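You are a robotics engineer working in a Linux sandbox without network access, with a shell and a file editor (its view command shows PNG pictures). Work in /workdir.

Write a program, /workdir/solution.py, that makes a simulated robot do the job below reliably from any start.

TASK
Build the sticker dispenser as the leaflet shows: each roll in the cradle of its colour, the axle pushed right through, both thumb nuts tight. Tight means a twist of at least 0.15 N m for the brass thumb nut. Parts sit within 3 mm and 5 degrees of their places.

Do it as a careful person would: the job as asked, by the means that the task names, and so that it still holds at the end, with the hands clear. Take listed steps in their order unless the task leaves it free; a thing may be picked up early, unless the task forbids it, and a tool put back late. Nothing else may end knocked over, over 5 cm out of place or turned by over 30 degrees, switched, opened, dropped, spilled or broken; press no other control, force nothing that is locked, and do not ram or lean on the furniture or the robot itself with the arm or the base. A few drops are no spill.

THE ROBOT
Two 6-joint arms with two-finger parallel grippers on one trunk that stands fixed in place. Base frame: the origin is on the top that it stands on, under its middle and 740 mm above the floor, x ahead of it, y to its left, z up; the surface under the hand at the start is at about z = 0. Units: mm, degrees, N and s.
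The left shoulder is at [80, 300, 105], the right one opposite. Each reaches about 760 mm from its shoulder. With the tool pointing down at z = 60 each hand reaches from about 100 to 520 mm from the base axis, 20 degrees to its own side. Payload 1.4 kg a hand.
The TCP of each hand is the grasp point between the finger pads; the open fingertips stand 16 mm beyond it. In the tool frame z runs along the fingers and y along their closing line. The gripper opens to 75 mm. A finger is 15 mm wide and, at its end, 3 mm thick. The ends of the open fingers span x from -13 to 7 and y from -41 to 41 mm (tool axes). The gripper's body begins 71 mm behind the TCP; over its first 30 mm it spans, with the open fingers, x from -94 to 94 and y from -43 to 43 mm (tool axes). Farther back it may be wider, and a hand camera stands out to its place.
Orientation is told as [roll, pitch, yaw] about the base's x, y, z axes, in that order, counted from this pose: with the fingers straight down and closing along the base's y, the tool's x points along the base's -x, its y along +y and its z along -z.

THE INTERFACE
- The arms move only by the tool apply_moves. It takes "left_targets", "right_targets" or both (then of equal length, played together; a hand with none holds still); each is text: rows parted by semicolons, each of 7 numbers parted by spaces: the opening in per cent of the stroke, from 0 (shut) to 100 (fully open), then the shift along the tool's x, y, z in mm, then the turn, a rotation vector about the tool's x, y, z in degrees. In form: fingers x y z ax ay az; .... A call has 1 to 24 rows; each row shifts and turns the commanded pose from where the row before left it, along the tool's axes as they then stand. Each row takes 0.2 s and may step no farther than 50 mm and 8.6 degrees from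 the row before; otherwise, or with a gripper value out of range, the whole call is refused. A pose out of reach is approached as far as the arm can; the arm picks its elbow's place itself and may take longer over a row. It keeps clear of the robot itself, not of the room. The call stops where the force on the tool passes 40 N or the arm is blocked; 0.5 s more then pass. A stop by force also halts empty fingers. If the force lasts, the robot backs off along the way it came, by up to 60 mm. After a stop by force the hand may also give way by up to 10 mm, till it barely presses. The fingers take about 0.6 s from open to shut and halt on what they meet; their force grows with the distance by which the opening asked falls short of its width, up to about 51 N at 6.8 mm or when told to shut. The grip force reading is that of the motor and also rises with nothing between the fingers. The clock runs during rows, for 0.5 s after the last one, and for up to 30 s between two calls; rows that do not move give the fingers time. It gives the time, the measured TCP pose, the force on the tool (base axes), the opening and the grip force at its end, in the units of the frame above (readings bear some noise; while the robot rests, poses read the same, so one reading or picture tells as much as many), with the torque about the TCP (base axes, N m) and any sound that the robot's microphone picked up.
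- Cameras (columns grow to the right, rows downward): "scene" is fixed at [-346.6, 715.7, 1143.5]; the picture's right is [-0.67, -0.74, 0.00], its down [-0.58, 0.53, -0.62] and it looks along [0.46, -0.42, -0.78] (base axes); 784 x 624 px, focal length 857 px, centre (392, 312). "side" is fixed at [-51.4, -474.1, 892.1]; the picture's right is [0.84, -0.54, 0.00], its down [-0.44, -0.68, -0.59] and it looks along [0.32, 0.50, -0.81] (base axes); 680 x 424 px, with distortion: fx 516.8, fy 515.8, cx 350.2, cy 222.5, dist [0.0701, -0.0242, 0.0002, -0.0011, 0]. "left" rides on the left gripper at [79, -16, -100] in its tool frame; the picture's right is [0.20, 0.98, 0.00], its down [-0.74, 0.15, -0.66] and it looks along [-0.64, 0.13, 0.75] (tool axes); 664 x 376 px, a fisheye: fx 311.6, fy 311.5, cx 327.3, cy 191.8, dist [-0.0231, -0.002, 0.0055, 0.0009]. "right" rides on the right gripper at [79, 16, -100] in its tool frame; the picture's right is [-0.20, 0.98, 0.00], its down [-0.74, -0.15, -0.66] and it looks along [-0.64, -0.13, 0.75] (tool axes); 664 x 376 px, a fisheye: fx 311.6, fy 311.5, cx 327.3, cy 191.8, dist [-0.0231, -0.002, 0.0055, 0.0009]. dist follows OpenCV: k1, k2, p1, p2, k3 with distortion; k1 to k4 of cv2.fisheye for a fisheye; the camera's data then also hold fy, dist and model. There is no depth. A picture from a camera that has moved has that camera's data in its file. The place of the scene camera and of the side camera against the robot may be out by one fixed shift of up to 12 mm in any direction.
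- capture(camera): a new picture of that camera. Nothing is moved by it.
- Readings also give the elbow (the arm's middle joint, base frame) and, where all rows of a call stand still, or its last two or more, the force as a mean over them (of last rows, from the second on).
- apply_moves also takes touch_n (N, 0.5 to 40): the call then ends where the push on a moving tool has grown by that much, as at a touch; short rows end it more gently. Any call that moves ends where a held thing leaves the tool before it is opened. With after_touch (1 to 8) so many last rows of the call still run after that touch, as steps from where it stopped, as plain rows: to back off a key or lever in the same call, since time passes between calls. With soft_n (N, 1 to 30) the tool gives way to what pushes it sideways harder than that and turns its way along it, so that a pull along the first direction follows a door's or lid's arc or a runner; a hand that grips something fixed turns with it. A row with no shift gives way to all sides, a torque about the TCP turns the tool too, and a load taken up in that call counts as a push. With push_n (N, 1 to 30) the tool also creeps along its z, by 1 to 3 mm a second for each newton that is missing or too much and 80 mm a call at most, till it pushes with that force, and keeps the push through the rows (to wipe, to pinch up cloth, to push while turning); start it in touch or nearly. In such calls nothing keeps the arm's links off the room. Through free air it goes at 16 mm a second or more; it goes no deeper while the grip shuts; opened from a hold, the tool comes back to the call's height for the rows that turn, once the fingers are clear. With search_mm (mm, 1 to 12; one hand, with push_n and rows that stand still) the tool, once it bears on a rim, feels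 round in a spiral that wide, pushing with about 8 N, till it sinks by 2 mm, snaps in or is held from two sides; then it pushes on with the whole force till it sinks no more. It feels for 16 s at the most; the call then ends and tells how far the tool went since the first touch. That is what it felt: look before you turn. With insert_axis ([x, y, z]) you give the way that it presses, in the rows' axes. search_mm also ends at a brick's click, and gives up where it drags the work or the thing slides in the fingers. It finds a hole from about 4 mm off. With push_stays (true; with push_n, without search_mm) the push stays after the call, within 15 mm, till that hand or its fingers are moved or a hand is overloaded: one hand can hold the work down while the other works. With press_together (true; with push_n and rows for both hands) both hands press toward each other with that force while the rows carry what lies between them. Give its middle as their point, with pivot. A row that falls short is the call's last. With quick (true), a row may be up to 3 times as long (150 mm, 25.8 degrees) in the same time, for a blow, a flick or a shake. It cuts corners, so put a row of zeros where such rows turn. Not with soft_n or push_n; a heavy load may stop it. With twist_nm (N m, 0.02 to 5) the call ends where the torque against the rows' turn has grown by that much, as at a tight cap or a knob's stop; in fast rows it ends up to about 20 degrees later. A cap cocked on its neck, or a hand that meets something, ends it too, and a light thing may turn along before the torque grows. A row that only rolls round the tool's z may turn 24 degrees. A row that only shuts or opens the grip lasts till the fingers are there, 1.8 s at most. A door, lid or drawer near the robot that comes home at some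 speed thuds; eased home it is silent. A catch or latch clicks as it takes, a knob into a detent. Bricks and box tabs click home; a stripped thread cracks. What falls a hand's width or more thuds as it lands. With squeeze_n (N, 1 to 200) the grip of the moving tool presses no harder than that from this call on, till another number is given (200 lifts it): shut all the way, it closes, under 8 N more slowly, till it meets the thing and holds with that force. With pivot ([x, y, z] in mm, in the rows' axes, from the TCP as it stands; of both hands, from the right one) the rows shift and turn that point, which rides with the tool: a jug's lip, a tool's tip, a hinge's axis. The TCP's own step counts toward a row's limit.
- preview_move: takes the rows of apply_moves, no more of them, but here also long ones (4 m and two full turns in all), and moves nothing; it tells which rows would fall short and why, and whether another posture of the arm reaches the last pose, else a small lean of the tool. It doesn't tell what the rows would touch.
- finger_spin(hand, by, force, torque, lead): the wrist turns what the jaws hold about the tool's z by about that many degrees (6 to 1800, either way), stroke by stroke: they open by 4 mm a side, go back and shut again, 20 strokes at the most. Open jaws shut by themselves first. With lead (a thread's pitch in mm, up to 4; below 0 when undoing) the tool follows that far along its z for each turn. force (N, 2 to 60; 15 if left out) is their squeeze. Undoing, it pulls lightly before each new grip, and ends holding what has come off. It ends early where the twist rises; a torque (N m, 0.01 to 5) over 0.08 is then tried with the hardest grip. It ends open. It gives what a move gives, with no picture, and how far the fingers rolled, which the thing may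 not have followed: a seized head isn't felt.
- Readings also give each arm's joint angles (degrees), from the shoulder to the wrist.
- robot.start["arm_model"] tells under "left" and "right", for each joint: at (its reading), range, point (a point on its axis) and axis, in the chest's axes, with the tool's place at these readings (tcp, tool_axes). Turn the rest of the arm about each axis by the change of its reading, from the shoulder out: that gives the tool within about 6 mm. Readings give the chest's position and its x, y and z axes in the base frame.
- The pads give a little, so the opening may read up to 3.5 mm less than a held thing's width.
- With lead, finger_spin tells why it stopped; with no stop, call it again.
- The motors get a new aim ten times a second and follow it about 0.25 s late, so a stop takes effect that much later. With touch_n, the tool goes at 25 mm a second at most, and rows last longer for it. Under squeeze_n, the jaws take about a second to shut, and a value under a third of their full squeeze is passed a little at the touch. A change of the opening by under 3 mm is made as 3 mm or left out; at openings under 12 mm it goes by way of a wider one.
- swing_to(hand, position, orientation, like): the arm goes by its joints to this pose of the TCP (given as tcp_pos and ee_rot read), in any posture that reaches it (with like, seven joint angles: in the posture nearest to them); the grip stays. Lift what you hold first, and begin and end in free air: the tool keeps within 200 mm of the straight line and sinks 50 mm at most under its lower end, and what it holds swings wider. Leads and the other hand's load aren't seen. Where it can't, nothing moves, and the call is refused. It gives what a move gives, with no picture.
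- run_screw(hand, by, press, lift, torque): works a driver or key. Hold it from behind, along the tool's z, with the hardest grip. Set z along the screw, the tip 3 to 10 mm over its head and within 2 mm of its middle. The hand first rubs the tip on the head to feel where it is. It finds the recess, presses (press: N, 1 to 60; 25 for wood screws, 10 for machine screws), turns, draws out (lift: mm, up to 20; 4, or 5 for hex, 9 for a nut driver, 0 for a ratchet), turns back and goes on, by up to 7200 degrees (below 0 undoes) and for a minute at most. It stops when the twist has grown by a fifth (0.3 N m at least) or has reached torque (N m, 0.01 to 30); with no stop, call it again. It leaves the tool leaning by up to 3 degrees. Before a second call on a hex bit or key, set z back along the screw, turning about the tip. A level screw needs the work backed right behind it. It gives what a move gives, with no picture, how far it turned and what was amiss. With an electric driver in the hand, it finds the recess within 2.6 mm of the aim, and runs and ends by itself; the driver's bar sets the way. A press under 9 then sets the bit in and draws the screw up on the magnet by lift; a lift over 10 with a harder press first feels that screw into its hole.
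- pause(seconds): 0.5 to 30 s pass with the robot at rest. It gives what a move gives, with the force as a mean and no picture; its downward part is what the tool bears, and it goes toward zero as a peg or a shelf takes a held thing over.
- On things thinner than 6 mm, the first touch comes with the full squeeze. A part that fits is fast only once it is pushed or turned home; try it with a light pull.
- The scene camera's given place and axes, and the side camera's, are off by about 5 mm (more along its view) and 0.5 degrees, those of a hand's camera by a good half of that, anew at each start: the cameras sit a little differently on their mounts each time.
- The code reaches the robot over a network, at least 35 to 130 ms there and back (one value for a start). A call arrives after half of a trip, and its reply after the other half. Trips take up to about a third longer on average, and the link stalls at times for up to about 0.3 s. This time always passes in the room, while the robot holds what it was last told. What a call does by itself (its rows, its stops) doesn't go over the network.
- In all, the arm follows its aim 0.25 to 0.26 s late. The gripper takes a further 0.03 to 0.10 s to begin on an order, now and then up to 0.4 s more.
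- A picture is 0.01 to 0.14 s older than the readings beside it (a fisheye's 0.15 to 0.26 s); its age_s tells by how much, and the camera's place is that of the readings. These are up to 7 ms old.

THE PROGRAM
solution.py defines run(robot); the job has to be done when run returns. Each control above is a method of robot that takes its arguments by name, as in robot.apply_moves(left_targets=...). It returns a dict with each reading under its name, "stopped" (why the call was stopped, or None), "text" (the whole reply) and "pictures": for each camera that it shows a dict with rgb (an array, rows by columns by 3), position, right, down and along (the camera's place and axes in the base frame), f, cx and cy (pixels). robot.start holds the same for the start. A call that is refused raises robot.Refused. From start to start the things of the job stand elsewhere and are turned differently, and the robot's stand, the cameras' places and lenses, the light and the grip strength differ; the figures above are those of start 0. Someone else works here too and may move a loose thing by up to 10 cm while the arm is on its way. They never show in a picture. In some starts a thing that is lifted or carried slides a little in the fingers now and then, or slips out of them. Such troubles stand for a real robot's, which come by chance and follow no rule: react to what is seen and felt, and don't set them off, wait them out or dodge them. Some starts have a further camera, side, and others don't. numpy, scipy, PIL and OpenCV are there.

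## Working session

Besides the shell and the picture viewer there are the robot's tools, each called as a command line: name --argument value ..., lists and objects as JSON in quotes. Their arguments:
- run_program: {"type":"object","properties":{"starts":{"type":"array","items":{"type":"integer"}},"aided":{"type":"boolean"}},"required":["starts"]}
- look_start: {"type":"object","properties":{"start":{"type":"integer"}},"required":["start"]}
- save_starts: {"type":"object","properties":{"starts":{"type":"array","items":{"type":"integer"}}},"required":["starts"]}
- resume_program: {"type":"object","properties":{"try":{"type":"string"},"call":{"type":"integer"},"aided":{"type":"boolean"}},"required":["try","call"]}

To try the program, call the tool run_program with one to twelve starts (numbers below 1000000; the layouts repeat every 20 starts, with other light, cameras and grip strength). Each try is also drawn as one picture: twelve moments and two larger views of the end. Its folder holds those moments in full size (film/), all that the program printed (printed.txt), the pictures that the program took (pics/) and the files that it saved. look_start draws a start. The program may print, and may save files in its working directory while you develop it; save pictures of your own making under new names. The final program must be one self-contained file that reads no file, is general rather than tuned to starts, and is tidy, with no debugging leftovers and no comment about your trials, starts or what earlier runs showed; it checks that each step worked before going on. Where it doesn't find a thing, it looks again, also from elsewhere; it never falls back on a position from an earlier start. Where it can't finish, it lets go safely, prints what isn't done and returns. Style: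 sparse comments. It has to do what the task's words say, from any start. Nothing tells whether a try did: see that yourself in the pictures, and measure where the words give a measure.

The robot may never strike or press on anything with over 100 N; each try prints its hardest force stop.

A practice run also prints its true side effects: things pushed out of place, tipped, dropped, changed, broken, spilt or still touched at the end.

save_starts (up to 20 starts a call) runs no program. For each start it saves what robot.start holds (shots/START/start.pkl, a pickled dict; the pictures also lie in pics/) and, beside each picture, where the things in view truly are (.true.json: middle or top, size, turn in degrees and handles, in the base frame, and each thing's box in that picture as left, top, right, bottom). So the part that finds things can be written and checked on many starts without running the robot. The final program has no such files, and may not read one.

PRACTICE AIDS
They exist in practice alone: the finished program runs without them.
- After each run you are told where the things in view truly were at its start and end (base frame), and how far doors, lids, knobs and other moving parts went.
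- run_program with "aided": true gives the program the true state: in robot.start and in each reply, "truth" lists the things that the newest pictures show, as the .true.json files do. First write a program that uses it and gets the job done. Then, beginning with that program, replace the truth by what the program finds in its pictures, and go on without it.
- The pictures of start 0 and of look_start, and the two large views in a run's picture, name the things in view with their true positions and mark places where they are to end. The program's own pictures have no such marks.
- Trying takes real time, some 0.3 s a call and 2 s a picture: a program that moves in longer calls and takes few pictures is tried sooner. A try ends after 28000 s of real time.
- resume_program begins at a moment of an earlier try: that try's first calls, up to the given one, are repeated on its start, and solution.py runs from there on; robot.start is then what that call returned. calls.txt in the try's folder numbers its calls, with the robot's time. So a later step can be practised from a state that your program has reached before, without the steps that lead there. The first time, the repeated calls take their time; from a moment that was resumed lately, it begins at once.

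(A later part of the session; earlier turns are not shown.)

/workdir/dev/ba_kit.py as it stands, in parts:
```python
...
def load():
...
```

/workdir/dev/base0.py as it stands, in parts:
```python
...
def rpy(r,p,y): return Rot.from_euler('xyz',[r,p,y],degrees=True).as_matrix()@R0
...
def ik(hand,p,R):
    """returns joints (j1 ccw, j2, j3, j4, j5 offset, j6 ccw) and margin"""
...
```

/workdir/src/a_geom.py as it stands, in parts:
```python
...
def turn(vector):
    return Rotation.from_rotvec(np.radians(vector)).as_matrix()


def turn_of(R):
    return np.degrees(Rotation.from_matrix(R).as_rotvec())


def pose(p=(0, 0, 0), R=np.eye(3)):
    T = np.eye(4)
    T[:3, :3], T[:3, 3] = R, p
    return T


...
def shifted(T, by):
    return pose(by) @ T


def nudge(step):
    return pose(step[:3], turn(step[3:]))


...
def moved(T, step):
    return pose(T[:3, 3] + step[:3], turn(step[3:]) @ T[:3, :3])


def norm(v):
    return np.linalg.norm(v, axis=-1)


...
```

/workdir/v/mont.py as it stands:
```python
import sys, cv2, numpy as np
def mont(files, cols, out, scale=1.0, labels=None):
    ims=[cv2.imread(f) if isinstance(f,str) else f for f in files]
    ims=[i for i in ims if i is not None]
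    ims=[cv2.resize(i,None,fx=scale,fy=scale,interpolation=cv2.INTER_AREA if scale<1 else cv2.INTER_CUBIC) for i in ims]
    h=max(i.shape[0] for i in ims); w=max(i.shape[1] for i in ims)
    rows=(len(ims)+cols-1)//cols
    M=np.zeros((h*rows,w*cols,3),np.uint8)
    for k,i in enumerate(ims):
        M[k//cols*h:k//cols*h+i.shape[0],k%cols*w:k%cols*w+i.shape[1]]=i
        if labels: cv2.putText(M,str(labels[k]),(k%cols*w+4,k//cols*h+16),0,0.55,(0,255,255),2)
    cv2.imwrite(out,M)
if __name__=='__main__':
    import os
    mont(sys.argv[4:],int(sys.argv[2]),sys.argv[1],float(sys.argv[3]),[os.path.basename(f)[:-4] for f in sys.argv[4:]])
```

```bash
cd /workdir; cat > dev/fric2.py <<'EOF'
import sys; sys.path.insert(0,'dev')
from base0 import *
log,mv=pickle.load(open('runs/004_start1/log.pkl','rb'))
print(mv[40][3])
for k in list(range(0,22))+list(range(33,50))+list(range(128,146)):
    if k>=len(mv): break
    h,p,R,r,_=mv[k]
    qc=ik(h,p,R)[0]; qm=ik(h,r[h+'_tcp_pos'],rpy(*r[h+'_ee_rot']))[0]
    if k and mv[k-1][0]==h: print(k,h[0],'mv',(qc-prev).round(1),'err',qm-qc,'F',r[h+'_contact_force'])
    prev=qm
EOF
python dev/fric2.py
```

```text
{'stopped': None, 'text': "time_s: 73.0\nleft_tcp_pos: [215.3, 442.7, 114.7]\nleft_ee_rot: [10.7, -1.6, -40.8]\nleft_contact_force: [1.0, 0.6, 0.7]\nleft_wrist_torque: [-0.04, -0.03, -0.01]\nleft_width: 75.0\nleft_grasp_force: 0.0\nleft_joint angles: [-29.6, -21.4, 0.0, 124.9, 65.8, 92.0, -70.5]\nleft_elbow: [-5.9, 261.9, 350.9]\nright_tcp_pos: [397.5, -295.1, 119.3]\nright_ee_rot: [0.4, 1.7, 0.0]\nright_contact_force: [0.0, 0.2, 0.1]\nright_wrist_torque: [0.0, 0.05, 0.03]\nright_width: 75.0\nright_grasp_force: 0.0\nright_joint angles: [0.6, 26.3, 0.0, 73.8, 81.7, 89.6, 0.6]\nright_elbow: [197.2, -299.1, 342.3]\nleft joints allow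 a turn about the tool's z of: [40.0, -210.0]\nchest position: [-0.1, -0.0, 104.8]\nchest axes: [[1.0, 0.0, 0.0], [0.0, 1.0, 0.0], [0.0, 0.0, 1.0]]", 'time_s': 73.0, 'left_tcp_pos': [215.3, 442.7, 114.7], 'left_ee_rot': [10.7, -1.6, -40.8], 'left_contact_force': [1.0, 0.6, 0.7], 'left_wrist_torque': [-0.04, -0.03, -0.01], 'left_width': 75.0, 'left_grasp_force': 0.0, 'left_joint angles': [-29.6, -21.4, 0.0, 124.9, 65.8, 92.0, -70.5], 'left_elbow': [-5.9, 261.9, 350.9], 'right_tcp_pos': [397.5, -295.1, 119.3], 'right_ee_rot': [0.4, 1.7, 0.0], 'right_contact_force': [0.0, 0.2, 0.1], 'right_wrist_torque': [0.0, 0.05, 0.03], 'right_width': 75.0, 'right_grasp_force': 0.0, 'right_joint angles': [0.6, 26.3, 0.0, 73.8, 81.7, 89.6, 0.6], 'right_elbow': [197.2, -299.1, 342.3], "left joints allow a turn about the tool's z of": [40.0, -210.0], 'chest position': [-0.1, -0.0, 104.8], 'chest axes': [[1.0, 0.0, 0.0], [0.0, 1.0, 0.0], [0.0, 0.0, 1.0]]}
1 l mv [ 0.1 -0.3 -0.2 -0.1  0.  -0.4] err [-0.15  0.27  0.25 -0.02  0.05  0.25] F [1.3, 0.3, 0.4]
2 l mv [ 0.1 -0.3 -0.2  0.  -0.1 -0.3] err [-0.19  0.29  0.21  0.    0.05  0.29] F [0.4, 0.0, -0.8]
3 l mv [ 0.2 -0.3 -0.2 -0.  -0.1 -0.3] err [-0.13  0.3   0.2   0.01  0.05  0.33] F [1.1, 1.0, -0.9]
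4 l mv [ 0.1 -0.3 -0.2 -0.  -0.1 -0.3] err [-0.16  0.28  0.19  0.03  0.05  0.26] F [0.7, -0.3, -0.3]
5 l mv [-43.1  -8.4   8.9  -1.   -0.1  43. ] err [ 0.16 -0.72  0.88  0.04 -0.3  -0.16] F [-5.5, 0.9, -3.2]
6 l mv [-30.8   7.7  -0.4  -7.5   0.3  30.8] err [ 0.08 -0.58  0.58  0.36 -0.56 -0.08] F [-2.8, 2.9, -0.8]
7 l mv [ -8.7  15.3 -25.3  17.4  -5.7   8.3] err [ 0.21 -0.65  0.7  -0.4   0.35 -0.27] F [-7.1, 6.1, -3.7]
8 l mv [ -8.8   3.4   0.5 -11.3   6.    9.3] err [ 0.15 -0.9  -0.06  0.1  -0.24 -0.15] F [0.6, 1.1, 2.1]
9 l mv [ -8.6 -15.7  22.1 -21.9  11.9 -13.1] err [ 0.36  0.96 -0.87  0.67 -0.5   0.47] F [2.1, -4.0, 1.5]
10 l mv [ 14.6  14.5 -20.7  31.7 -10.6 -38.7] err [-0.15 -0.55  0.55 -0.52  0.21  0.34] F [-4.5, 2.6, -1.0]
11 l mv [ -0.2  -5.2  10.3  -4.5  10.3 -44.1] err [-0.15  0.69 -0.48  0.45 -0.47  0.47] F [7.2, -4.9, 0.9]
12 l mv [ 11.3 -11.9  13.1 -11.9 -10.7 -52.6] err [-0.32  0.56 -0.18 -0.03  0.36  0.62] F [3.5, -3.5, 0.4]
13 l mv [-11.2  -3.5   5.3   4.3  12.2  80.7] err [ 0.03  0.44 -0.32 -0.37 -0.35 -0.23] F [3.0, -2.3, 0.4]
14 l mv [ -3.5 -17.9  15.5 -21.9   5.3  61. ] err [ 0.2   0.17 -0.28  0.22 -0.49 -0.61] F [2.6, -3.4, 1.1]
15 l mv [ 12.8  22.8 -23.1  18.3 -17.1  30.4] err [-0.22 -0.82  0.95 -0.63  0.26 -0.68] F [-4.4, 3.3, -2.3]
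16 l mv [ 1.5  1.9 -2.2  0.9 -0.3 39.4] err [-0.26 -0.47  0.51 -0.13  0.04 -0.44] F [-4.1, 2.8, -1.9]
17 l mv [  -5.8   -9.8   -0.9   10.8   -0.  -103.5] err [ 0.15  0.55 -0.6  -0.35  0.05  0.35] F [2.9, -2.3, 0.8]
18 l mv [27.2  0.8  3.3 -3.7 -0.1  2.3] err [-0.35 -0.44  0.08  0.39  0.2  -0.55] F [0.1, -0.5, 0.0]
19 l mv [ 1.8 12.2 -9.4 -2.9 -0.2 69.1] err [ 0.01 -0.52  0.72  0.29  0.1  -0.51] F [-4.7, 1.4, -2.6]
20 l mv [  6.3  -2.1   2.6  -1.   -0.1 -45.8] err [-0.29  0.78 -0.48  0.39  0.15  0.29] F [4.1, -1.3, 0.8]
21 l mv [  0.1 -24.1  27.8 -24.4   0.7 -30.2] err [-0.05  0.61 -0.37  0.26  0.03  0.15] F [4.6, -0.4, 1.4]
33 l mv [-21.1  28.8 -34.7  26.3  -0.3  20.8] err [ 53.07 -39.3   35.8   -8.37   2.45 -93.87] F [-1.2, 0.9, -1.2]
34 l mv [-52.6  38.  -34.4   7.2  -3.2  93.3] err [ 53.42 -37.26  33.61  -6.65   2.63 -94.26] F [-1.7, -3.6, -2.9]
35 l mv [-53.6  36.6 -32.3   5.9  -2.8  95. ] err [ 54.14 -36.68  32.39  -5.92   2.87 -95.29] F [1.0, -1.8, 0.1]
36 l mv [-54.4  37.7 -33.6   7.2  -2.7  94.6] err [ 54.14 -37.7   33.63  -7.29   2.99 -94.74] F [0.6, 1.8, 0.7]
37 l mv [-55.2  36.3 -31.9   6.3  -2.6  96.4] err [ 56.44 -37.74  33.03  -6.42   2.23 -97.33] F [3.9, 0.8, 1.2]
38 l mv [-55.7  39.8 -35.3   6.3  -3.9  96.2] err [ 53.15 -39.14  35.38  -5.67   4.08 -94.35] F [-1.7, 1.3, -1.5]
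39 l mv [-54.   38.4 -34.7   5.1  -2.3  96.1] err [ 54.46 -39.22  34.81  -5.51   1.4  -96.12] F [3.4, 0.3, 3.6]
40 l mv [-54.5  40.1 -35.8   6.5  -1.8  96. ] err [ 54.23 -40.12  35.99  -6.47   2.17 -95.43] F [1.0, 0.6, 0.7]
41 l mv [-53.6  40.9 -37.2   7.7  -1.8  94.8] err [ 52.74 -40.56  37.3   -7.97   2.67 -93.98] F [1.7, 0.3, 1.0]
42 l mv [-52.8  39.2 -35.9   6.4  -2.6  93.9] err [ 53.28 -39.23  35.7   -6.35   1.6  -94.31] F [0.7, -0.3, -0.2]
43 l mv [-53.3  40.3 -36.5   7.3  -1.3  94.4] err [ 52.89 -40.3   36.5   -7.79   2.07 -94.26] F [0.2, 0.0, 1.0]
44 l mv [-51.8  40.5 -35.1   6.5  -3.2  93. ] err [ 51.64 -38.68  35.15  -7.47   3.56 -92.95] F [-2.2, 1.1, 0.6]
45 l mv [-51.5  37.2 -33.7   6.2  -3.5  93.7] err [ 52.55 -36.76  33.43  -6.07   2.58 -93.95] F [-2.0, -1.9, -2.2]
46 l mv [-53.1  36.1 -33.3   5.9  -1.8  94.3] err [ 53.62 -36.87  33.28  -5.9    1.26 -94.41] F [2.1, 0.0, -0.2]
47 l mv [-52.9  38.8 -35.1   7.2  -1.7  92.5] err [ 51.58 -38.27  35.17  -7.53   2.72 -92.39] F [-4.4, 0.1, -1.1]
48 l mv [-51.4  38.6 -35.7   8.2  -2.7  94.1] err [ 50.96 -38.07  35.53  -8.14   3.33 -92.45] F [-2.9, -0.2, -2.3]
49 l mv [-51.3  36.9 -33.7   6.2  -3.2  90.6] err [ 51.73 -36.85  33.62  -6.37   2.66 -92.87] F [0.0, -3.6, -1.4]
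128 r mv [ 14.2  22.9 -23.4  10.5  -2.6  27.6] err [-0.04 -0.17 -0.    0.26  0.21  0.24] F [1.7, -0.8, 1.3]
129 r mv [ 0.   0.2  0.  -0.3 -0.2 -0.2] err [-0.07 -0.18  0.03  0.23  0.21  0.17] F [0.1, 0.2, 0.0]
130 r mv [ 0.1  0.2 -0.  -0.2 -0.2 -0.2] err [-0.1  -0.18  0.03  0.23  0.21  0.2 ] F [0.7, 1.1, 0.7]
131 r mv [  8.5  24.8 -27.6   2.7  -0.2  -8.6] err [-0.2  -0.62  0.83 -0.65  0.1   0.31] F [-4.4, -5.9, -2.6]
132 r mv [ 0.7  0.4 -0.5  0.5 -0.1 44.2] err [-0.36  0.41 -0.03 -0.09  0.04 -0.34] F [3.2, 3.3, 2.9]
133 r mv [-2.2 -1.7  2.  -0.6 -0.  47.9] err [ 0.32  0.73 -0.27  0.18 -0.02 -0.52] F [3.2, 5.3, 0.4]
134 r mv [-2.4  1.2 -2.7  0.8  0.  42.6] err [ 0.32 -0.6   0.56 -0.34 -0.15 -0.42] F [0.8, 2.9, 2.3]
135 r mv [ -9.6  -1.6   4.7 -12.6  -1.2 -90.2] err [ 0.29  0.68 -0.09  0.17  0.37  0.39] F [5.4, 5.3, 2.2]
136 r mv [-16.4 -27.5  22.7  14.    1.  -14.4] err [ 0.41  0.68 -0.66 -0.16 -0.48  0.29] F [3.3, 3.2, 2.3]
137 r mv [  6.3  16.1 -18.8   2.9   0.5 -67. ] err [-0.28 -0.66  0.75 -0.49 -0.09  0.18] F [3.5, 0.5, 1.0]
138 r mv [  0.4 -43.2  46.4  -2.8   0.1 119.7] err [ 0.29  0.07 -0.05 -0.66 -0.09 -0.69] F [2.5, 0.6, 3.0]
139 r mv [-20.   15.2 -16.9   2.4   0.1  50.4] err [ 0.39 -0.61  1.04 -0.71 -0.15 -0.49] F [-5.5, 1.1, -3.4]
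```

View /workdir/v/f_left.png

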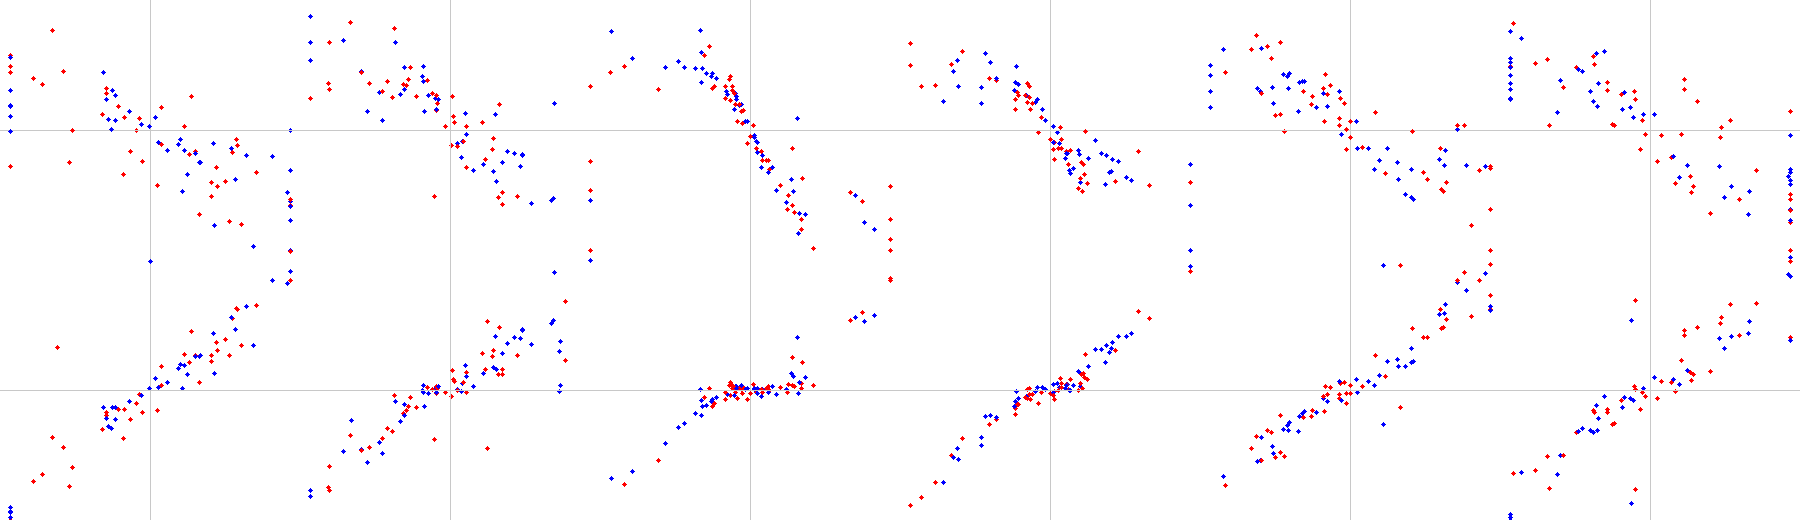

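```bash
cd /workdir; cat > src/c_kin.py <<'EOF'


# ---------------------------------------------------------------- the arms' kinematics

DOWN = np.diag([-1.0, 1.0, -1.0])
FOOT = {'left': np.array([60.0, 300.0, 105.0]), 'right': np.array([60.0, -300.0, 105.0])}
LINKS = np.array([(0, 0, 0), (20, 0, 0), (0, 0, 264), (-60, 0, 245), (0, 0, 74), (0, 0, 0)], float)
AXES = np.array([Z, Y, Y, Y, -X, -Z])
TIP = np.array([44.0, 0.0, 166.3])
LOWEST = np.array([-148, -88, 20, -88, -88, -118])
HIGHEST = np.array([148, 118, 175, 88, 88, 118])


def attitude(roll, pitch, yaw):
    return Rotation.from_euler('xyz', [roll, pitch, yaw], degrees=True).as_matrix() @ DOWN


def chain(side, q):
    """The frames of the six joints and of the tool."""
    frames, T = [], pose(FOOT[side])
    for link, R in zip(LINKS, turn(AXES * np.asarray(q)[:, None])):
        T = T @ pose(link, R)
        frames.append(T)
    return np.array(frames + [T @ pose(TIP)])


def joints(side, T):
    """Joint angles for one or many tool poses, and how many degrees the worst has to spare."""
    R = T[..., :3, :3]
    w = T[..., :3, 3] - R @ TIP - FOOT[side]
    swing = np.arctan2(w[..., 1], w[..., 0])
    c, s = np.cos(swing)[..., None], np.sin(swing)[..., None]
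    out, across, up = c * R[..., 0, :] + s * R[..., 1, :], c * R[..., 1, :] - s * R[..., 0, :], R[..., 2, :]
    pitch = np.arctan2(out[..., 2], -up[..., 2])
    r, h = np.hypot(w[..., 0], w[..., 1]) - LINKS[1, 0] - LINKS[4, 2] * np.sin(pitch), w[..., 2] + LINKS[4, 2] * np.cos(pitch)
    upper, fore, span = norm(LINKS[2]), norm(LINKS[3]), np.hypot(r, h)
    shoulder = np.arctan2(r, h) - np.arccos(np.clip((upper ** 2 + span ** 2 - fore ** 2) / (2 * upper * span), -1, 1))
    elbow = np.arctan2(r - upper * np.sin(shoulder), h - upper * np.cos(shoulder)) - shoulder - np.arctan2(*LINKS[3, ::2])
    hinge = -np.cos(pitch)[..., None] * out - np.sin(pitch)[..., None] * up
    q = np.degrees(np.stack([swing, shoulder, elbow, np.pi - pitch - shoulder - elbow,
                             np.arcsin(np.clip(across[..., 2], -1, 1)), np.arctan2(hinge[..., 1], hinge[..., 0])], -1))
    return q, np.minimum(q - LOWEST, HIGHEST - q).min(-1)


def jacobian(frames):
    axes = np.einsum('kij,kj->ki', frames[:6, :3, :3], AXES)
    return np.vstack([np.radians(np.cross(axes, frames[6, :3, 3] - frames[:6, :3, 3])).T, axes.T])
EOF
cat > dev/exp_servo.py <<'EOF'

import pickle
np.set_printoptions(precision=2,suppress=True,linewidth=170)
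class A:
    def __init__(s,robot,h):
        s.r=robot;s.h=h;s.rep=robot.start;s.C=s.read();s.g=100
    def read(s): return pose(s.rep[s.h+'_tcp_pos'],attitude(*s.rep[s.h+'_ee_rot']))
    def q(s): return joints(s.h,s.read())[0]
    def send(s,Ts,**kw):
        rows=[]
        for T in Ts:
            d=inv(s.C)@T; r=np.r_[d[:3,3],turn_of(d[:3,:3])].round(4); s.C=s.C@nudge(r); rows.append([s.g,*r])
        s.rep=s.r.apply_moves(**{s.h+'_targets':';'.join(' '.join('%.4f'%v for v in r) for r in rows)},**kw)
        if s.rep['stopped'] or 'reach' in s.rep['text']: print(s.rep['text'])
    def sendq(s,qs,**kw): s.send([chain(s.h,q)[-1] for q in qs],**kw)
    def go(s,T,hold=0):
        g=gap(s.C,T);n=int(max(norm(g[:3])/30,norm(g[3:])/7))+1
        s.send([moved(s.C,g*(k+1)/n) for k in range(n)]+[T]*hold)
def run(robot):
    out={};rng=np.random.default_rng(0)
    a=A(robot,'left')
    T0=pose([330,120,120],attitude(0,0,0));a.go(T0);q0=joints('left',T0)[0]
    sg=np.array([1,1,-1,1,1,1.])
    L=out['loop']=[]
    for u in np.r_[np.arange(0,1.5,.15),np.arange(1.5,-1.5,-.15),np.arange(-1.5,1.5,.15)]:
        a.sendq([q0+sg*u]);L.append((q0+sg*u,a.q(),a.rep['left_contact_force']))
    L=out['creep']=[]
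    for k in range(3):
        a.sendq([q0+sg*3*(-1)**(k+1)]);L.append((q0+sg*3*(-1)**(k+1),a.q()))
        for j in range(3): a.sendq([q0+sg*3*(-1)**(k+1)]);L.append((q0+sg*3*(-1)**(k+1),a.q()))
    for name,amps in (('dith',np.array([1.2,-1.1,1,-.9,.8,-.7,.6,-.5,.4,-.3,.2,-.1,0])),('dith2',np.repeat([1.,-.85,.7,-.55,.4,-.25,0],2)),('dith3',np.repeat([1.,-.9,.8,-.7,.6,-.5,.4,-.3,.2,-.1,0],2))):
        L=out[name]=[]
        for k in range(10):
            q=q0+rng.normal(size=6)*1.
            a.sendq([q,*[q+sg*u for u in amps]]);L.append((q,a.q()))
    L=out['step']=[]
    for k in range(90):
        q=a.q();u=rng.uniform(-1.3,1.3,6)-.2*(q-q0)
        a.sendq([q+u]*(1+k%3));L.append((q,q+u,a.q()))
    L=out['vert']=[]
    for n in (2,4,8,16):
        for z in (90,120):
            T=pose([330,120,z],attitude(0,0,0));g=gap(a.C,T)
            a.send([moved(a.C,g*(k+1)/n) for k in range(n)]);L.append((joints('left',T)[0],a.q()))
    pickle.dump(out,open('out.pkl','wb'))
EOF
cat src/[a-c]_*.py dev/exp_servo.py > solution.py; python -c "
exec(open('solution.py').read())
T=pose([330,120,120],attitude(10,-20,30));q,m=joints('left',T);print(q,m,gap(T,chain('left',q)[-1]));print(joints('left',np.array([T,T])))"
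```

```text
[-38.01  16.61  86.04  79.51  22.17  70.2 ] 8.48895891938048 [ 0.  0. -0.  0.  0. -0.]
(array([[-38.01,  16.61,  86.04,  79.51,  22.17,  70.2 ],
       [-38.01,  16.61,  86.04,  79.51,  22.17,  70.2 ]]), array([8.49, 8.49]))
```

run_program --starts '[1,2]'

```text
start 1: the program crashed; ended at 40 s after 52 calls; force stops 0; side effects: none; picture: runs/005_start1/film.png
truly, at the start (base frame, mm): divider plate middle [390.0, 490.0, 36.0], turned 0.0 degrees; divider plate middle [390.0, 451.0, 36.0], turned 0.0 degrees; divider plate middle [390.0, 412.0, 36.0], turned 0.0 degrees; divider plate middle [390.0, 373.0, 36.0], turned 0.0 degrees; divider plate middle [390.0, 334.0, 36.0], turned 0.0 degrees; divider plate middle [390.0, 295.0, 36.0], turned 0.0 degrees; divider plate middle [390.0, 256.0, 36.0], turned 0.0 degrees; purple sticker roll middle [482.0, -213.0, 40.0], turned -4.0 degrees; yellow sticker roll middle [315.0, -135.0, 40.0], turned -90.0 degrees; green sticker roll middle [474.0, -317.0, 40.0], turned -177.0 degrees; blue sticker roll middle [366.0, -76.0, 40.0], turned 85.0 degrees; red sticker roll middle [315.0, -305.0, 40.0], turned -90.0 degrees; orange sticker roll middle [322.0, -250.0, 40.0], turned -122.0 degrees; steel axle middle [460.0, 80.0, 28.0], turned -90.0 degrees; peel bar middle [250.0, 375.0, 27.0], turned -90.0 degrees; brass thumb nut middle [230.0, -180.0, 18.0], turned -90.0 degrees
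truly, at the end (base frame, mm): divider plate middle [390.0, 490.0, 36.0], turned 0.0 degrees; divider plate middle [390.0, 451.0, 36.0], turned 0.0 degrees; divider plate middle [390.0, 412.0, 36.0], turned 0.0 degrees; divider plate middle [390.0, 373.0, 36.0], turned 0.0 degrees; divider plate middle [390.0, 334.0, 36.0], turned 0.0 degrees; divider plate middle [390.0, 295.0, 36.0], turned 0.0 degrees; divider plate middle [390.0, 256.0, 36.0], turned 0.0 degrees; purple sticker roll middle [482.0, -213.0, 40.0], turned -4.0 degrees; yellow sticker roll middle [315.0, -135.0, 40.0], turned -90.0 degrees; green sticker roll middle [474.0, -317.0, 40.0], turned -177.0 degrees; blue sticker roll middle [366.0, -76.0, 40.0], turned 85.0 degrees; red sticker roll middle [315.0, -305.0, 40.0], turned -90.0 degrees; orange sticker roll middle [322.0, -250.0, 40.0], turned -122.0 degrees; steel axle middle [460.0, 80.0, 28.0], turned -90.0 degrees; peel bar middle [250.0, 375.0, 27.0], turned -90.0 degrees; brass thumb nut middle [230.0, -180.0, 18.0], turned -90.0 degrees
Traceback (most recent call last):
  File "solution.py", line 392, in run
    a.sendq([q0+sg*3*(-1)**(k+1)]);L.append((q0+sg*3*(-1)**(k+1),a.q()))
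    ~~~~~~~^^^^^^^^^^^^^^^^^^^^^^^
  File "solution.py", line 378, in sendq
    def sendq(s,qs,**kw): s.send([chain(s.h,q)[-1] for q in qs],**kw)
                          ~~~~~~^^^^^^^^^^^^^^^^^^^^^^^^^^^^^^^^^^^^^
  File "solution.py", line 376, in send
    s.rep=s.r.apply_moves(**{s.h+'_targets':';'.join(' '.join('%.4f'%v for v in r) for r in rows)},**kw)
          ~~~~~~~~~~~~~~~^^^^^^^^^^^^^^^^^^^^^^^^^^^^^^^^^^^^^^^^^^^^^^^^^^^^^^^^^^^^^^^^^^^^^^^^^^^^^^^
Refused: row 1 steps farther than a row can; nothing moved

start 2: the program crashed; ended at 44 s after 52 calls; force stops 0; side effects: none; picture: runs/005_start2/film.png
truly, at the start (base frame, mm): divider plate middle [390.0, 440.0, 36.0], turned 0.0 degrees; divider plate middle [390.0, 401.0, 36.0], turned 0.0 degrees; divider plate middle [390.0, 362.0, 36.0], turned 0.0 degrees; divider plate middle [390.0, 323.0, 36.0], turned 0.0 degrees; divider plate middle [390.0, 284.0, 36.0], turned 0.0 degrees; divider plate middle [390.0, 245.0, 36.0], turned 0.0 degrees; divider plate middle [390.0, 206.0, 36.0], turned 0.0 degrees; purple sticker roll middle [412.0, -309.0, 40.0], turned 112.0 degrees; yellow sticker roll middle [332.0, -156.0, 40.0], turned -176.0 degrees; green sticker roll middle [425.0, -355.0, 40.0], turned -90.0 degrees; blue sticker roll middle [380.0, -171.0, 40.0], turned 178.0 degrees; red sticker roll middle [352.0, -401.0, 40.0], turned 64.0 degrees; orange sticker roll middle [347.0, -295.0, 40.0], turned -25.0 degrees; steel axle middle [460.0, 30.0, 28.0], turned -90.0 degrees; peel bar middle [250.0, 325.0, 27.0], turned -90.0 degrees; brass thumb nut middle [230.0, -230.0, 18.0], turned -90.0 degrees
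truly, at the end (base frame, mm): divider plate middle [390.0, 440.0, 36.0], turned 0.0 degrees; divider plate middle [390.0, 401.0, 36.0], turned 0.0 degrees; divider plate middle [390.0, 362.0, 36.0], turned 0.0 degrees; divider plate middle [390.0, 323.0, 36.0], turned 0.0 degrees; divider plate middle [390.0, 284.0, 36.0], turned 0.0 degrees; divider plate middle [390.0, 245.0, 36.0], turned 0.0 degrees; divider plate middle [390.0, 206.0, 36.0], turned 0.0 degrees; purple sticker roll middle [412.0, -309.0, 40.0], turned 112.0 degrees; yellow sticker roll middle [332.0, -156.0, 40.0], turned -176.0 degrees; green sticker roll middle [425.0, -355.0, 40.0], turned -90.0 degrees; blue sticker roll middle [380.0, -171.0, 40.0], turned 178.0 degrees; red sticker roll middle [352.0, -401.0, 40.0], turned 64.0 degrees; orange sticker roll middle [347.0, -295.0, 40.0], turned -25.0 degrees; steel axle middle [460.0, 30.0, 28.0], turned -90.0 degrees; peel bar middle [250.0, 325.0, 27.0], turned -90.0 degrees; brass thumb nut middle [230.0, -230.0, 18.0], turned -90.0 degrees
Traceback (most recent call last):
  File "solution.py", line 392, in run
    a.sendq([q0+sg*3*(-1)**(k+1)]);L.append((q0+sg*3*(-1)**(k+1),a.q()))
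    ~~~~~~~^^^^^^^^^^^^^^^^^^^^^^^
  File "solution.py", line 378, in sendq
    def sendq(s,qs,**kw): s.send([chain(s.h,q)[-1] for q in qs],**kw)
                          ~~~~~~^^^^^^^^^^^^^^^^^^^^^^^^^^^^^^^^^^^^^
  File "solution.py", line 376, in send
    s.rep=s.r.apply_moves(**{s.h+'_targets':';'.join(' '.join('%.4f'%v for v in r) for r in rows)},**kw)
          ~~~~~~~~~~~~~~~^^^^^^^^^^^^^^^^^^^^^^^^^^^^^^^^^^^^^^^^^^^^^^^^^^^^^^^^^^^^^^^^^^^^^^^^^^^^^^^
Refused: row 1 steps farther than a row can; nothing moved
```

```bash
cd /workdir; sed -i 's/q0+sg\*3\*/q0+sg*1.6*/g' dev/exp_servo.py; cat src/[a-c]_*.py dev/exp_servo.py > solution.py
```

```text
(no output)
```

run_program --starts '[1,2]'

```text
start 1: the program ran to its end; ended at 271 s after 191 calls; force stops 0; side effects: none; picture: runs/006_start1/film.png
truly, at the start (base frame, mm): divider plate middle [390.0, 490.0, 36.0], turned 0.0 degrees; divider plate middle [390.0, 451.0, 36.0], turned 0.0 degrees; divider plate middle [390.0, 412.0, 36.0], turned 0.0 degrees; divider plate middle [390.0, 373.0, 36.0], turned 0.0 degrees; divider plate middle [390.0, 334.0, 36.0], turned 0.0 degrees; divider plate middle [390.0, 295.0, 36.0], turned 0.0 degrees; divider plate middle [390.0, 256.0, 36.0], turned 0.0 degrees; purple sticker roll middle [482.0, -213.0, 40.0], turned -4.0 degrees; yellow sticker roll middle [315.0, -135.0, 40.0], turned -90.0 degrees; green sticker roll middle [474.0, -317.0, 40.0], turned -177.0 degrees; blue sticker roll middle [366.0, -76.0, 40.0], turned 85.0 degrees; red sticker roll middle [315.0, -305.0, 40.0], turned -90.0 degrees; orange sticker roll middle [322.0, -250.0, 40.0], turned -122.0 degrees; steel axle middle [460.0, 80.0, 28.0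], turned -90.0 degrees; peel bar middle [250.0, 375.0, 27.0], turned -90.0 degrees; brass thumb nut middle [230.0, -180.0, 18.0], turned -90.0 degrees
truly, at the end (base frame, mm): divider plate middle [390.0, 490.0, 36.0], turned 0.0 degrees; divider plate middle [390.0, 451.0, 36.0], turned 0.0 degrees; divider plate middle [390.0, 412.0, 36.0], turned 0.0 degrees; divider plate middle [390.0, 373.0, 36.0], turned 0.0 degrees; divider plate middle [390.0, 334.0, 36.0], turned 0.0 degrees; divider plate middle [390.0, 295.0, 36.0], turned 0.0 degrees; divider plate middle [390.0, 256.0, 36.0], turned 0.0 degrees; purple sticker roll middle [482.0, -213.0, 40.0], turned -4.0 degrees; yellow sticker roll middle [315.0, -135.0, 40.0], turned -90.0 degrees; green sticker roll middle [474.0, -317.0, 40.0], turned -177.0 degrees; blue sticker roll middle [366.0, -76.0, 40.0], turned 85.0 degrees; red sticker roll middle [315.0, -305.0, 40.0], turned -90.0 degrees; orange sticker roll middle [322.0, -250.0, 40.0], turned -122.0 degrees; steel axle middle [460.0, 80.0, 28.0], turned -90.0 degrees; peel bar middle [250.0, 375.0, 27.0], turned -90.0 degrees; brass thumb nut middle [230.0, -180.0, 18.0], turned -90.0 degrees

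start 2: the program ran to its end; ended at 286 s after 191 calls; force stops 0; side effects: none; picture: runs/006_start2/film.png
truly, at the start (base frame, mm): divider plate middle [390.0, 440.0, 36.0], turned 0.0 degrees; divider plate middle [390.0, 401.0, 36.0], turned 0.0 degrees; divider plate middle [390.0, 362.0, 36.0], turned 0.0 degrees; divider plate middle [390.0, 323.0, 36.0], turned 0.0 degrees; divider plate middle [390.0, 284.0, 36.0], turned 0.0 degrees; divider plate middle [390.0, 245.0, 36.0], turned 0.0 degrees; divider plate middle [390.0, 206.0, 36.0], turned 0.0 degrees; purple sticker roll middle [412.0, -309.0, 40.0], turned 112.0 degrees; yellow sticker roll middle [332.0, -156.0, 40.0], turned -176.0 degrees; green sticker roll middle [425.0, -355.0, 40.0], turned -90.0 degrees; blue sticker roll middle [380.0, -171.0, 40.0], turned 178.0 degrees; red sticker roll middle [352.0, -401.0, 40.0], turned 64.0 degrees; orange sticker roll middle [347.0, -295.0, 40.0], turned -25.0 degrees; steel axle middle [460.0, 30.0, 28.0], turned -90.0 degrees; peel bar middle [250.0, 325.0, 27.0], turned -90.0 degrees; brass thumb nut middle [230.0, -230.0, 18.0], turned -90.0 degrees
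truly, at the end (base frame, mm): divider plate middle [390.0, 440.0, 36.0], turned 0.0 degrees; divider plate middle [390.0, 401.0, 36.0], turned 0.0 degrees; divider plate middle [390.0, 362.0, 36.0], turned 0.0 degrees; divider plate middle [390.0, 323.0, 36.0], turned 0.0 degrees; divider plate middle [390.0, 284.0, 36.0], turned 0.0 degrees; divider plate middle [390.0, 245.0, 36.0], turned 0.0 degrees; divider plate middle [390.0, 206.0, 36.0], turned 0.0 degrees; purple sticker roll middle [412.0, -309.0, 40.0], turned 112.0 degrees; yellow sticker roll middle [332.0, -156.0, 40.0], turned -176.0 degrees; green sticker roll middle [425.0, -355.0, 40.0], turned -90.0 degrees; blue sticker roll middle [380.0, -171.0, 40.0], turned 178.0 degrees; red sticker roll middle [352.0, -401.0, 40.0], turned 64.0 degrees; orange sticker roll middle [347.0, -295.0, 40.0], turned -25.0 degrees; steel axle middle [460.0, 30.0, 28.0], turned -90.0 degrees; peel bar middle [250.0, 325.0, 27.0], turned -90.0 degrees; brass thumb nut middle [230.0, -230.0, 18.0], turned -90.0 degrees
```

```bash
cd /workdir; cat > dev/an_servo.py <<'EOF'
exec(open('/workdir/dev/lib.py').read())
W,H=300,280
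im=np.full((H*4,W*6,3),255,'u1')
for n,f in enumerate(sorted(glob.glob('runs/006*/out.pkl'))):
    o=pickle.load(open(f,'rb'))
    C=np.array([l[0] for l in o['loop']]);M=np.array([l[1] for l in o['loop']])
    for j in range(6):
        for r in (2*n,2*n+1):
            cv2.line(im,(j*W,r*H+H//2),(j*W+W,r*H+H//2),(200,200,200));cv2.line(im,(j*W+W//2,0),(j*W+W//2,H*4),(200,200,200))
        pts=np.c_[j*W+W/2+(C[:,j]-C[0,j])*90,2*n*H+H/2-(M[:,j]-C[0,j])*90].astype(int)
        cv2.polylines(im,[pts],False,(255,0,0))
        for p in pts: cv2.circle(im,tuple(p),2,(0,0,0),-1)
        for k,(a,c,b) in enumerate(o['step']):
            cv2.circle(im,(int(j*W+W/2+(c-a)[j]*90),int((2*n+1.5)*H-(b-a)[j]*90)),2,[(0,0,255),(0,160,0),(255,0,0)][k%3],-1)
    print('creep');print(np.array([b-a for a,b in o['creep']])[4:])
    for k in('dith','dith2','dith3'):
        E=np.array([b-a for a,b in o[k]]);print(k,E.mean(0),E.std(0))
    print(np.array([b-a for a,b in o['vert']]))
cv2.imwrite('v/m.png',im)
EOF
python dev/an_servo.py
```

```text
creep
[[-0.28 -0.98  1.05 -0.45 -0.35 -0.31]
 [-0.28 -0.93  0.98 -0.43 -0.35 -0.31]
 [-0.28 -0.9   0.93 -0.4  -0.35 -0.32]
 [-0.28 -0.9   0.93 -0.4  -0.35 -0.32]
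 [ 0.39  0.58  0.04  0.08  0.15  0.22]
 [ 0.35  0.46  0.08  0.08  0.2   0.16]
 [ 0.35  0.46  0.1   0.06  0.2   0.16]
 [ 0.33  0.45  0.11  0.05  0.2   0.18]]
dith [ 0.11  0.12  0.11  0.04  0.02 -0.12] [0.04 0.13 0.17 0.07 0.07 0.05]
dith2 [ 0.13  0.14  0.07  0.04  0.03 -0.14] [0.04 0.07 0.21 0.13 0.09 0.07]
dith3 [ 0.05  0.11  0.11 -0.04  0.09 -0.09] [0.06 0.09 0.15 0.11 0.07 0.07]
[[ 0.44  0.86 -0.52  0.33 -0.04  0.15]
 [ 0.25  0.83  0.58 -0.38 -0.01  0.05]
 [ 0.19  0.47 -0.52  0.41  0.02  0.11]
 [ 0.27  0.67  0.63 -0.4  -0.05  0.03]
 [ 0.18  0.42 -0.42  0.23 -0.01  0.12]
 [ 0.2   0.68  0.46 -0.33 -0.    0.  ]
 [ 0.08  0.37 -0.41  0.4   0.02  0.12]
 [ 0.16  0.63  0.55 -0.37 -0.    0.04]]
creep
[[-0.23 -0.68  0.58 -0.23 -0.26 -0.46]
 [-0.18 -0.49  0.37 -0.13 -0.31 -0.51]
 [-0.16 -0.48  0.34 -0.11 -0.31 -0.53]
 [-0.19 -0.56  0.43 -0.2  -0.26 -0.51]
 [ 0.17  1.02 -0.55  0.46  0.37  0.54]
 [ 0.17  0.94 -0.47  0.36  0.42  0.54]
 [ 0.16  0.92 -0.44  0.36  0.42  0.55]
 [ 0.16  0.92 -0.46  0.38  0.42  0.55]]
dith [ 0.08  0.14  0.08  0.03  0.07 -0.06] [0.04 0.14 0.14 0.12 0.07 0.06]
dith2 [ 0.07  0.1   0.1   0.01  0.07 -0.08] [0.09 0.16 0.13 0.12 0.08 0.07]
dith3 [ 0.03  0.13  0.09 -0.15  0.08 -0.08] [0.05 0.08 0.09 0.09 0.07 0.07]
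[[-0.15  0.74 -0.38 -0.02  0.38  0.45]
 [-0.03  0.49  0.92 -0.63  0.36  0.23]
 [-0.11  0.2  -0.11 -0.12  0.36  0.31]
 [-0.08  0.39  0.91 -0.74  0.37  0.28]
 [-0.24  0.22 -0.1  -0.14  0.36  0.34]
 [-0.13  0.47  0.65 -0.65  0.42  0.23]
 [-0.13  0.21 -0.27 -0.05  0.41  0.33]
 [-0.05  0.41  0.73 -0.72  0.33  0.25]]
```

View /workdir/v/m.png

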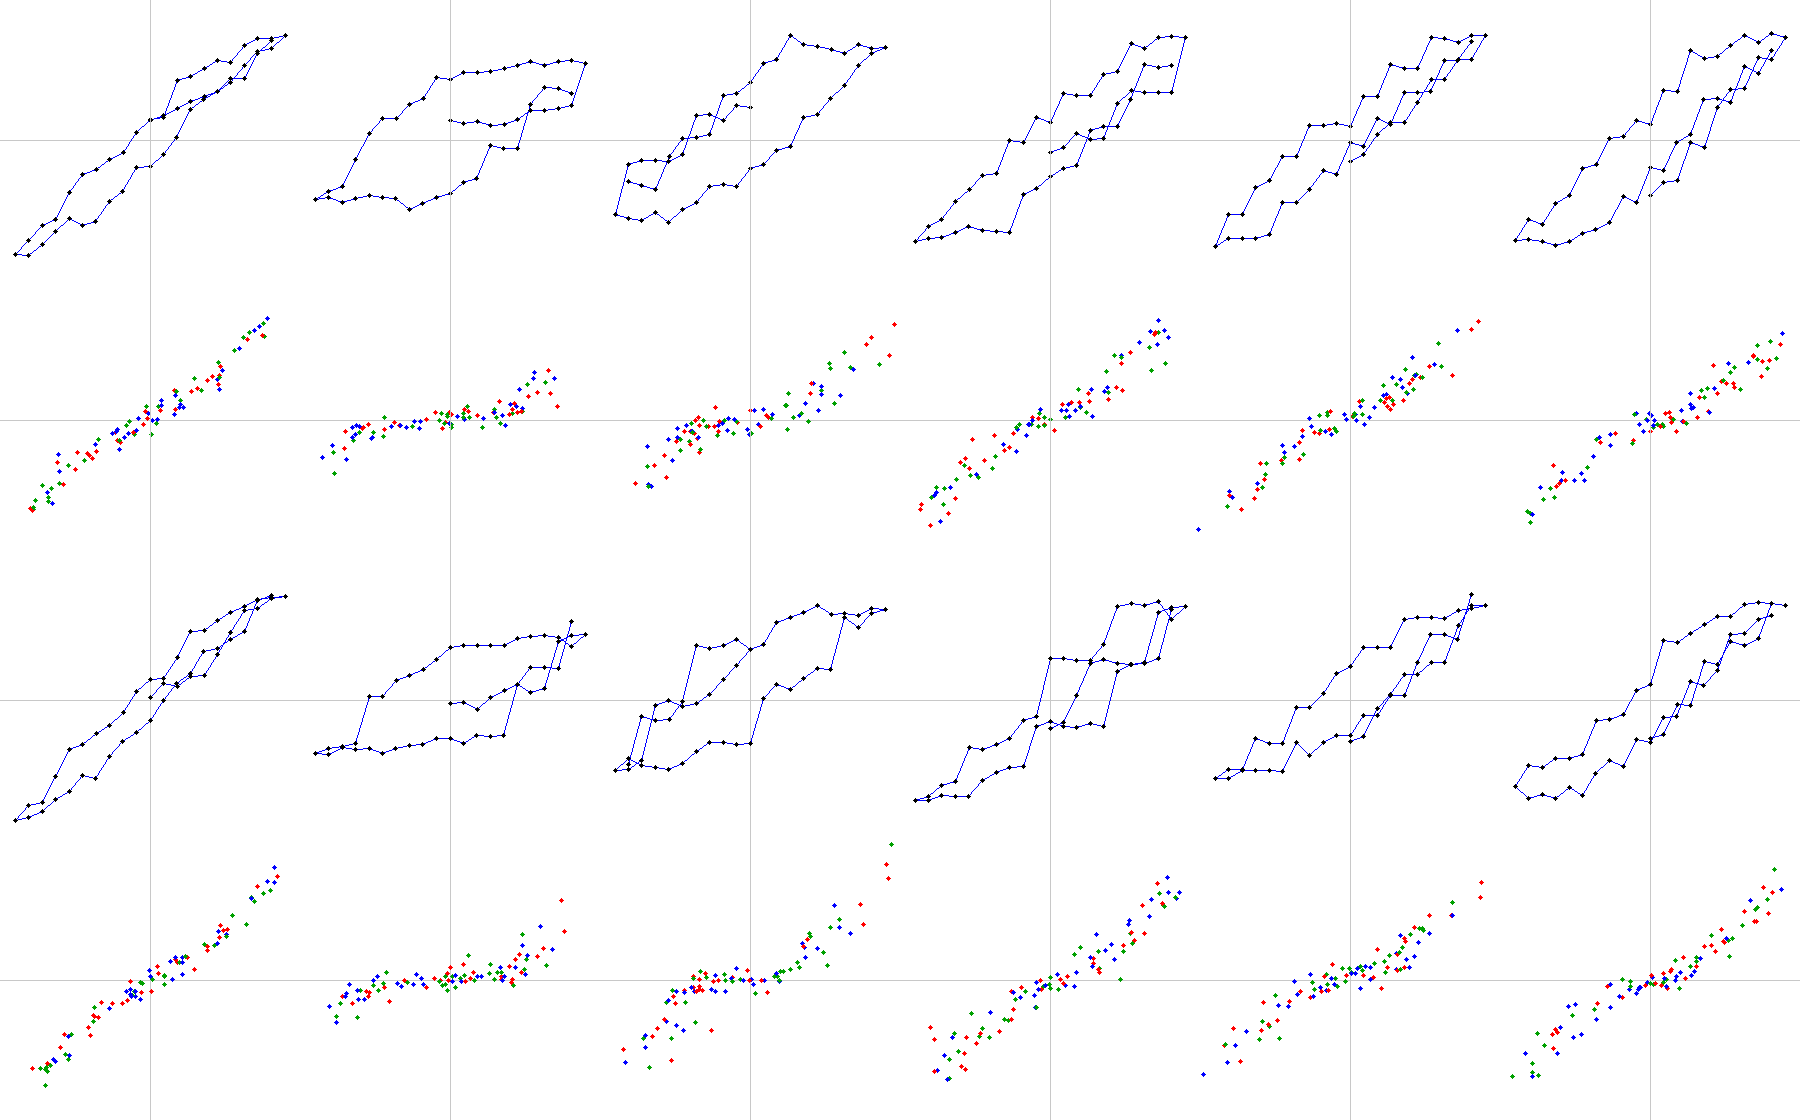

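```bash
cd /workdir; python - <<'EOF'
s=open('dev/exp_servo.py').read()
s=s[:s.index('def run')]+'''
def run(robot):
    out={};rng=np.random.default_rng(0)
    a=A(robot,'left')
    for T0 in (pose([330,120,120],attitude(0,0,0)),pose([330,-20,110],attitude(0,-20,0))):
        a.go(T0);q0=joints('left',T0)[0]
        D=np.array([.35,.9,-.7,.5,.4,.5])
        alt=lambda n:(-1.)**np.arange(n)
        plans={
         'd23':np.r_[np.linspace(1.6,.2,22)*alt(22),0][:,None]*D,
         'd23b':np.r_[np.linspace(2.2,.4,22)*alt(22),0][:,None]*D,
         'd11':np.r_[np.linspace(1.8,.3,10)*alt(10),0][:,None]*D,
         'd23flat':np.r_[np.linspace(1.3,.1,22)*alt(22),0][:,None]*[1,1,-1,1,1,1],
         'd23pos':np.r_[np.linspace(1.6,.2,22)*alt(22),0][:,None]*D*[1,1,-1,1,1,1],
         'app4':np.r_[1,1,np.linspace(1,0,5)][:,None]*[1.2,-2.5,-2,1.5,1.5,1.5],
         'app10':np.r_[1,1,np.linspace(1,0,11)][:,None]*[1.2,-2.5,-2,1.5,1.5,1.5],
        }
        for name,P in plans.items():
            E=[]
            for k in range(10):
                q=q0+rng.normal(size=6)*.4
                a.sendq([q,*[q+u for u in P]]);E.append(gap(chain('left',q)[-1],a.read()))
            print(name,np.mean(E,0),np.std(E,0))
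    a.g=0
    T=pose([230,180,60],attitude(0,0,0));a.go(shifted(T,[0,0,60]));a.go(T)
    for z in (40,30,25,20,15,10,5,0,10,20,30,60):
        T[2,3]=z;a.go(T,1);print(z,gap(T,a.read()),a.rep['left_contact_force'])
    D=np.array([.35,.9,-.7,.5,.4,.5]);P=np.r_[np.linspace(1.6,.2,22)*alt(22),0][:,None]*D
    def dith(tag):
        q=joints('left',a.C)[0];a.sendq([q+u for u in P]);print(tag,gap(a.C,a.read()))
    dith('before')
    a.send([shifted(a.C,[0,0,-5*k]) for k in range(1,11)],touch_n=3);print(a.read()[:3,3])
    a.C=a.read();a.go(shifted(a.C,[0,0,30]));dith('after touch')
    T=pose([230,180,80],attitude(0,0,0));t=time.time()
    a.rep=robot.swing_to(hand='left',position=[230,180,80],orientation=[0,0,0]);a.C=T;print(a.rep['text']);dith('after swing')
    print(robot.preview_move(left_targets='0 0 0 0 0 0 0'))
    a.g=50;a.go(T,3)
    a.rep=robot.finger_spin(hand='left',by=200,force=15,lead=1.0);print(a.rep['text']);dith('after spin')
import time
'''
open('dev/exp_servo2.py','w').write(s)
EOF
cat src/[a-c]_*.py dev/exp_servo2.py > solution.py
```

```text
(no output)
```

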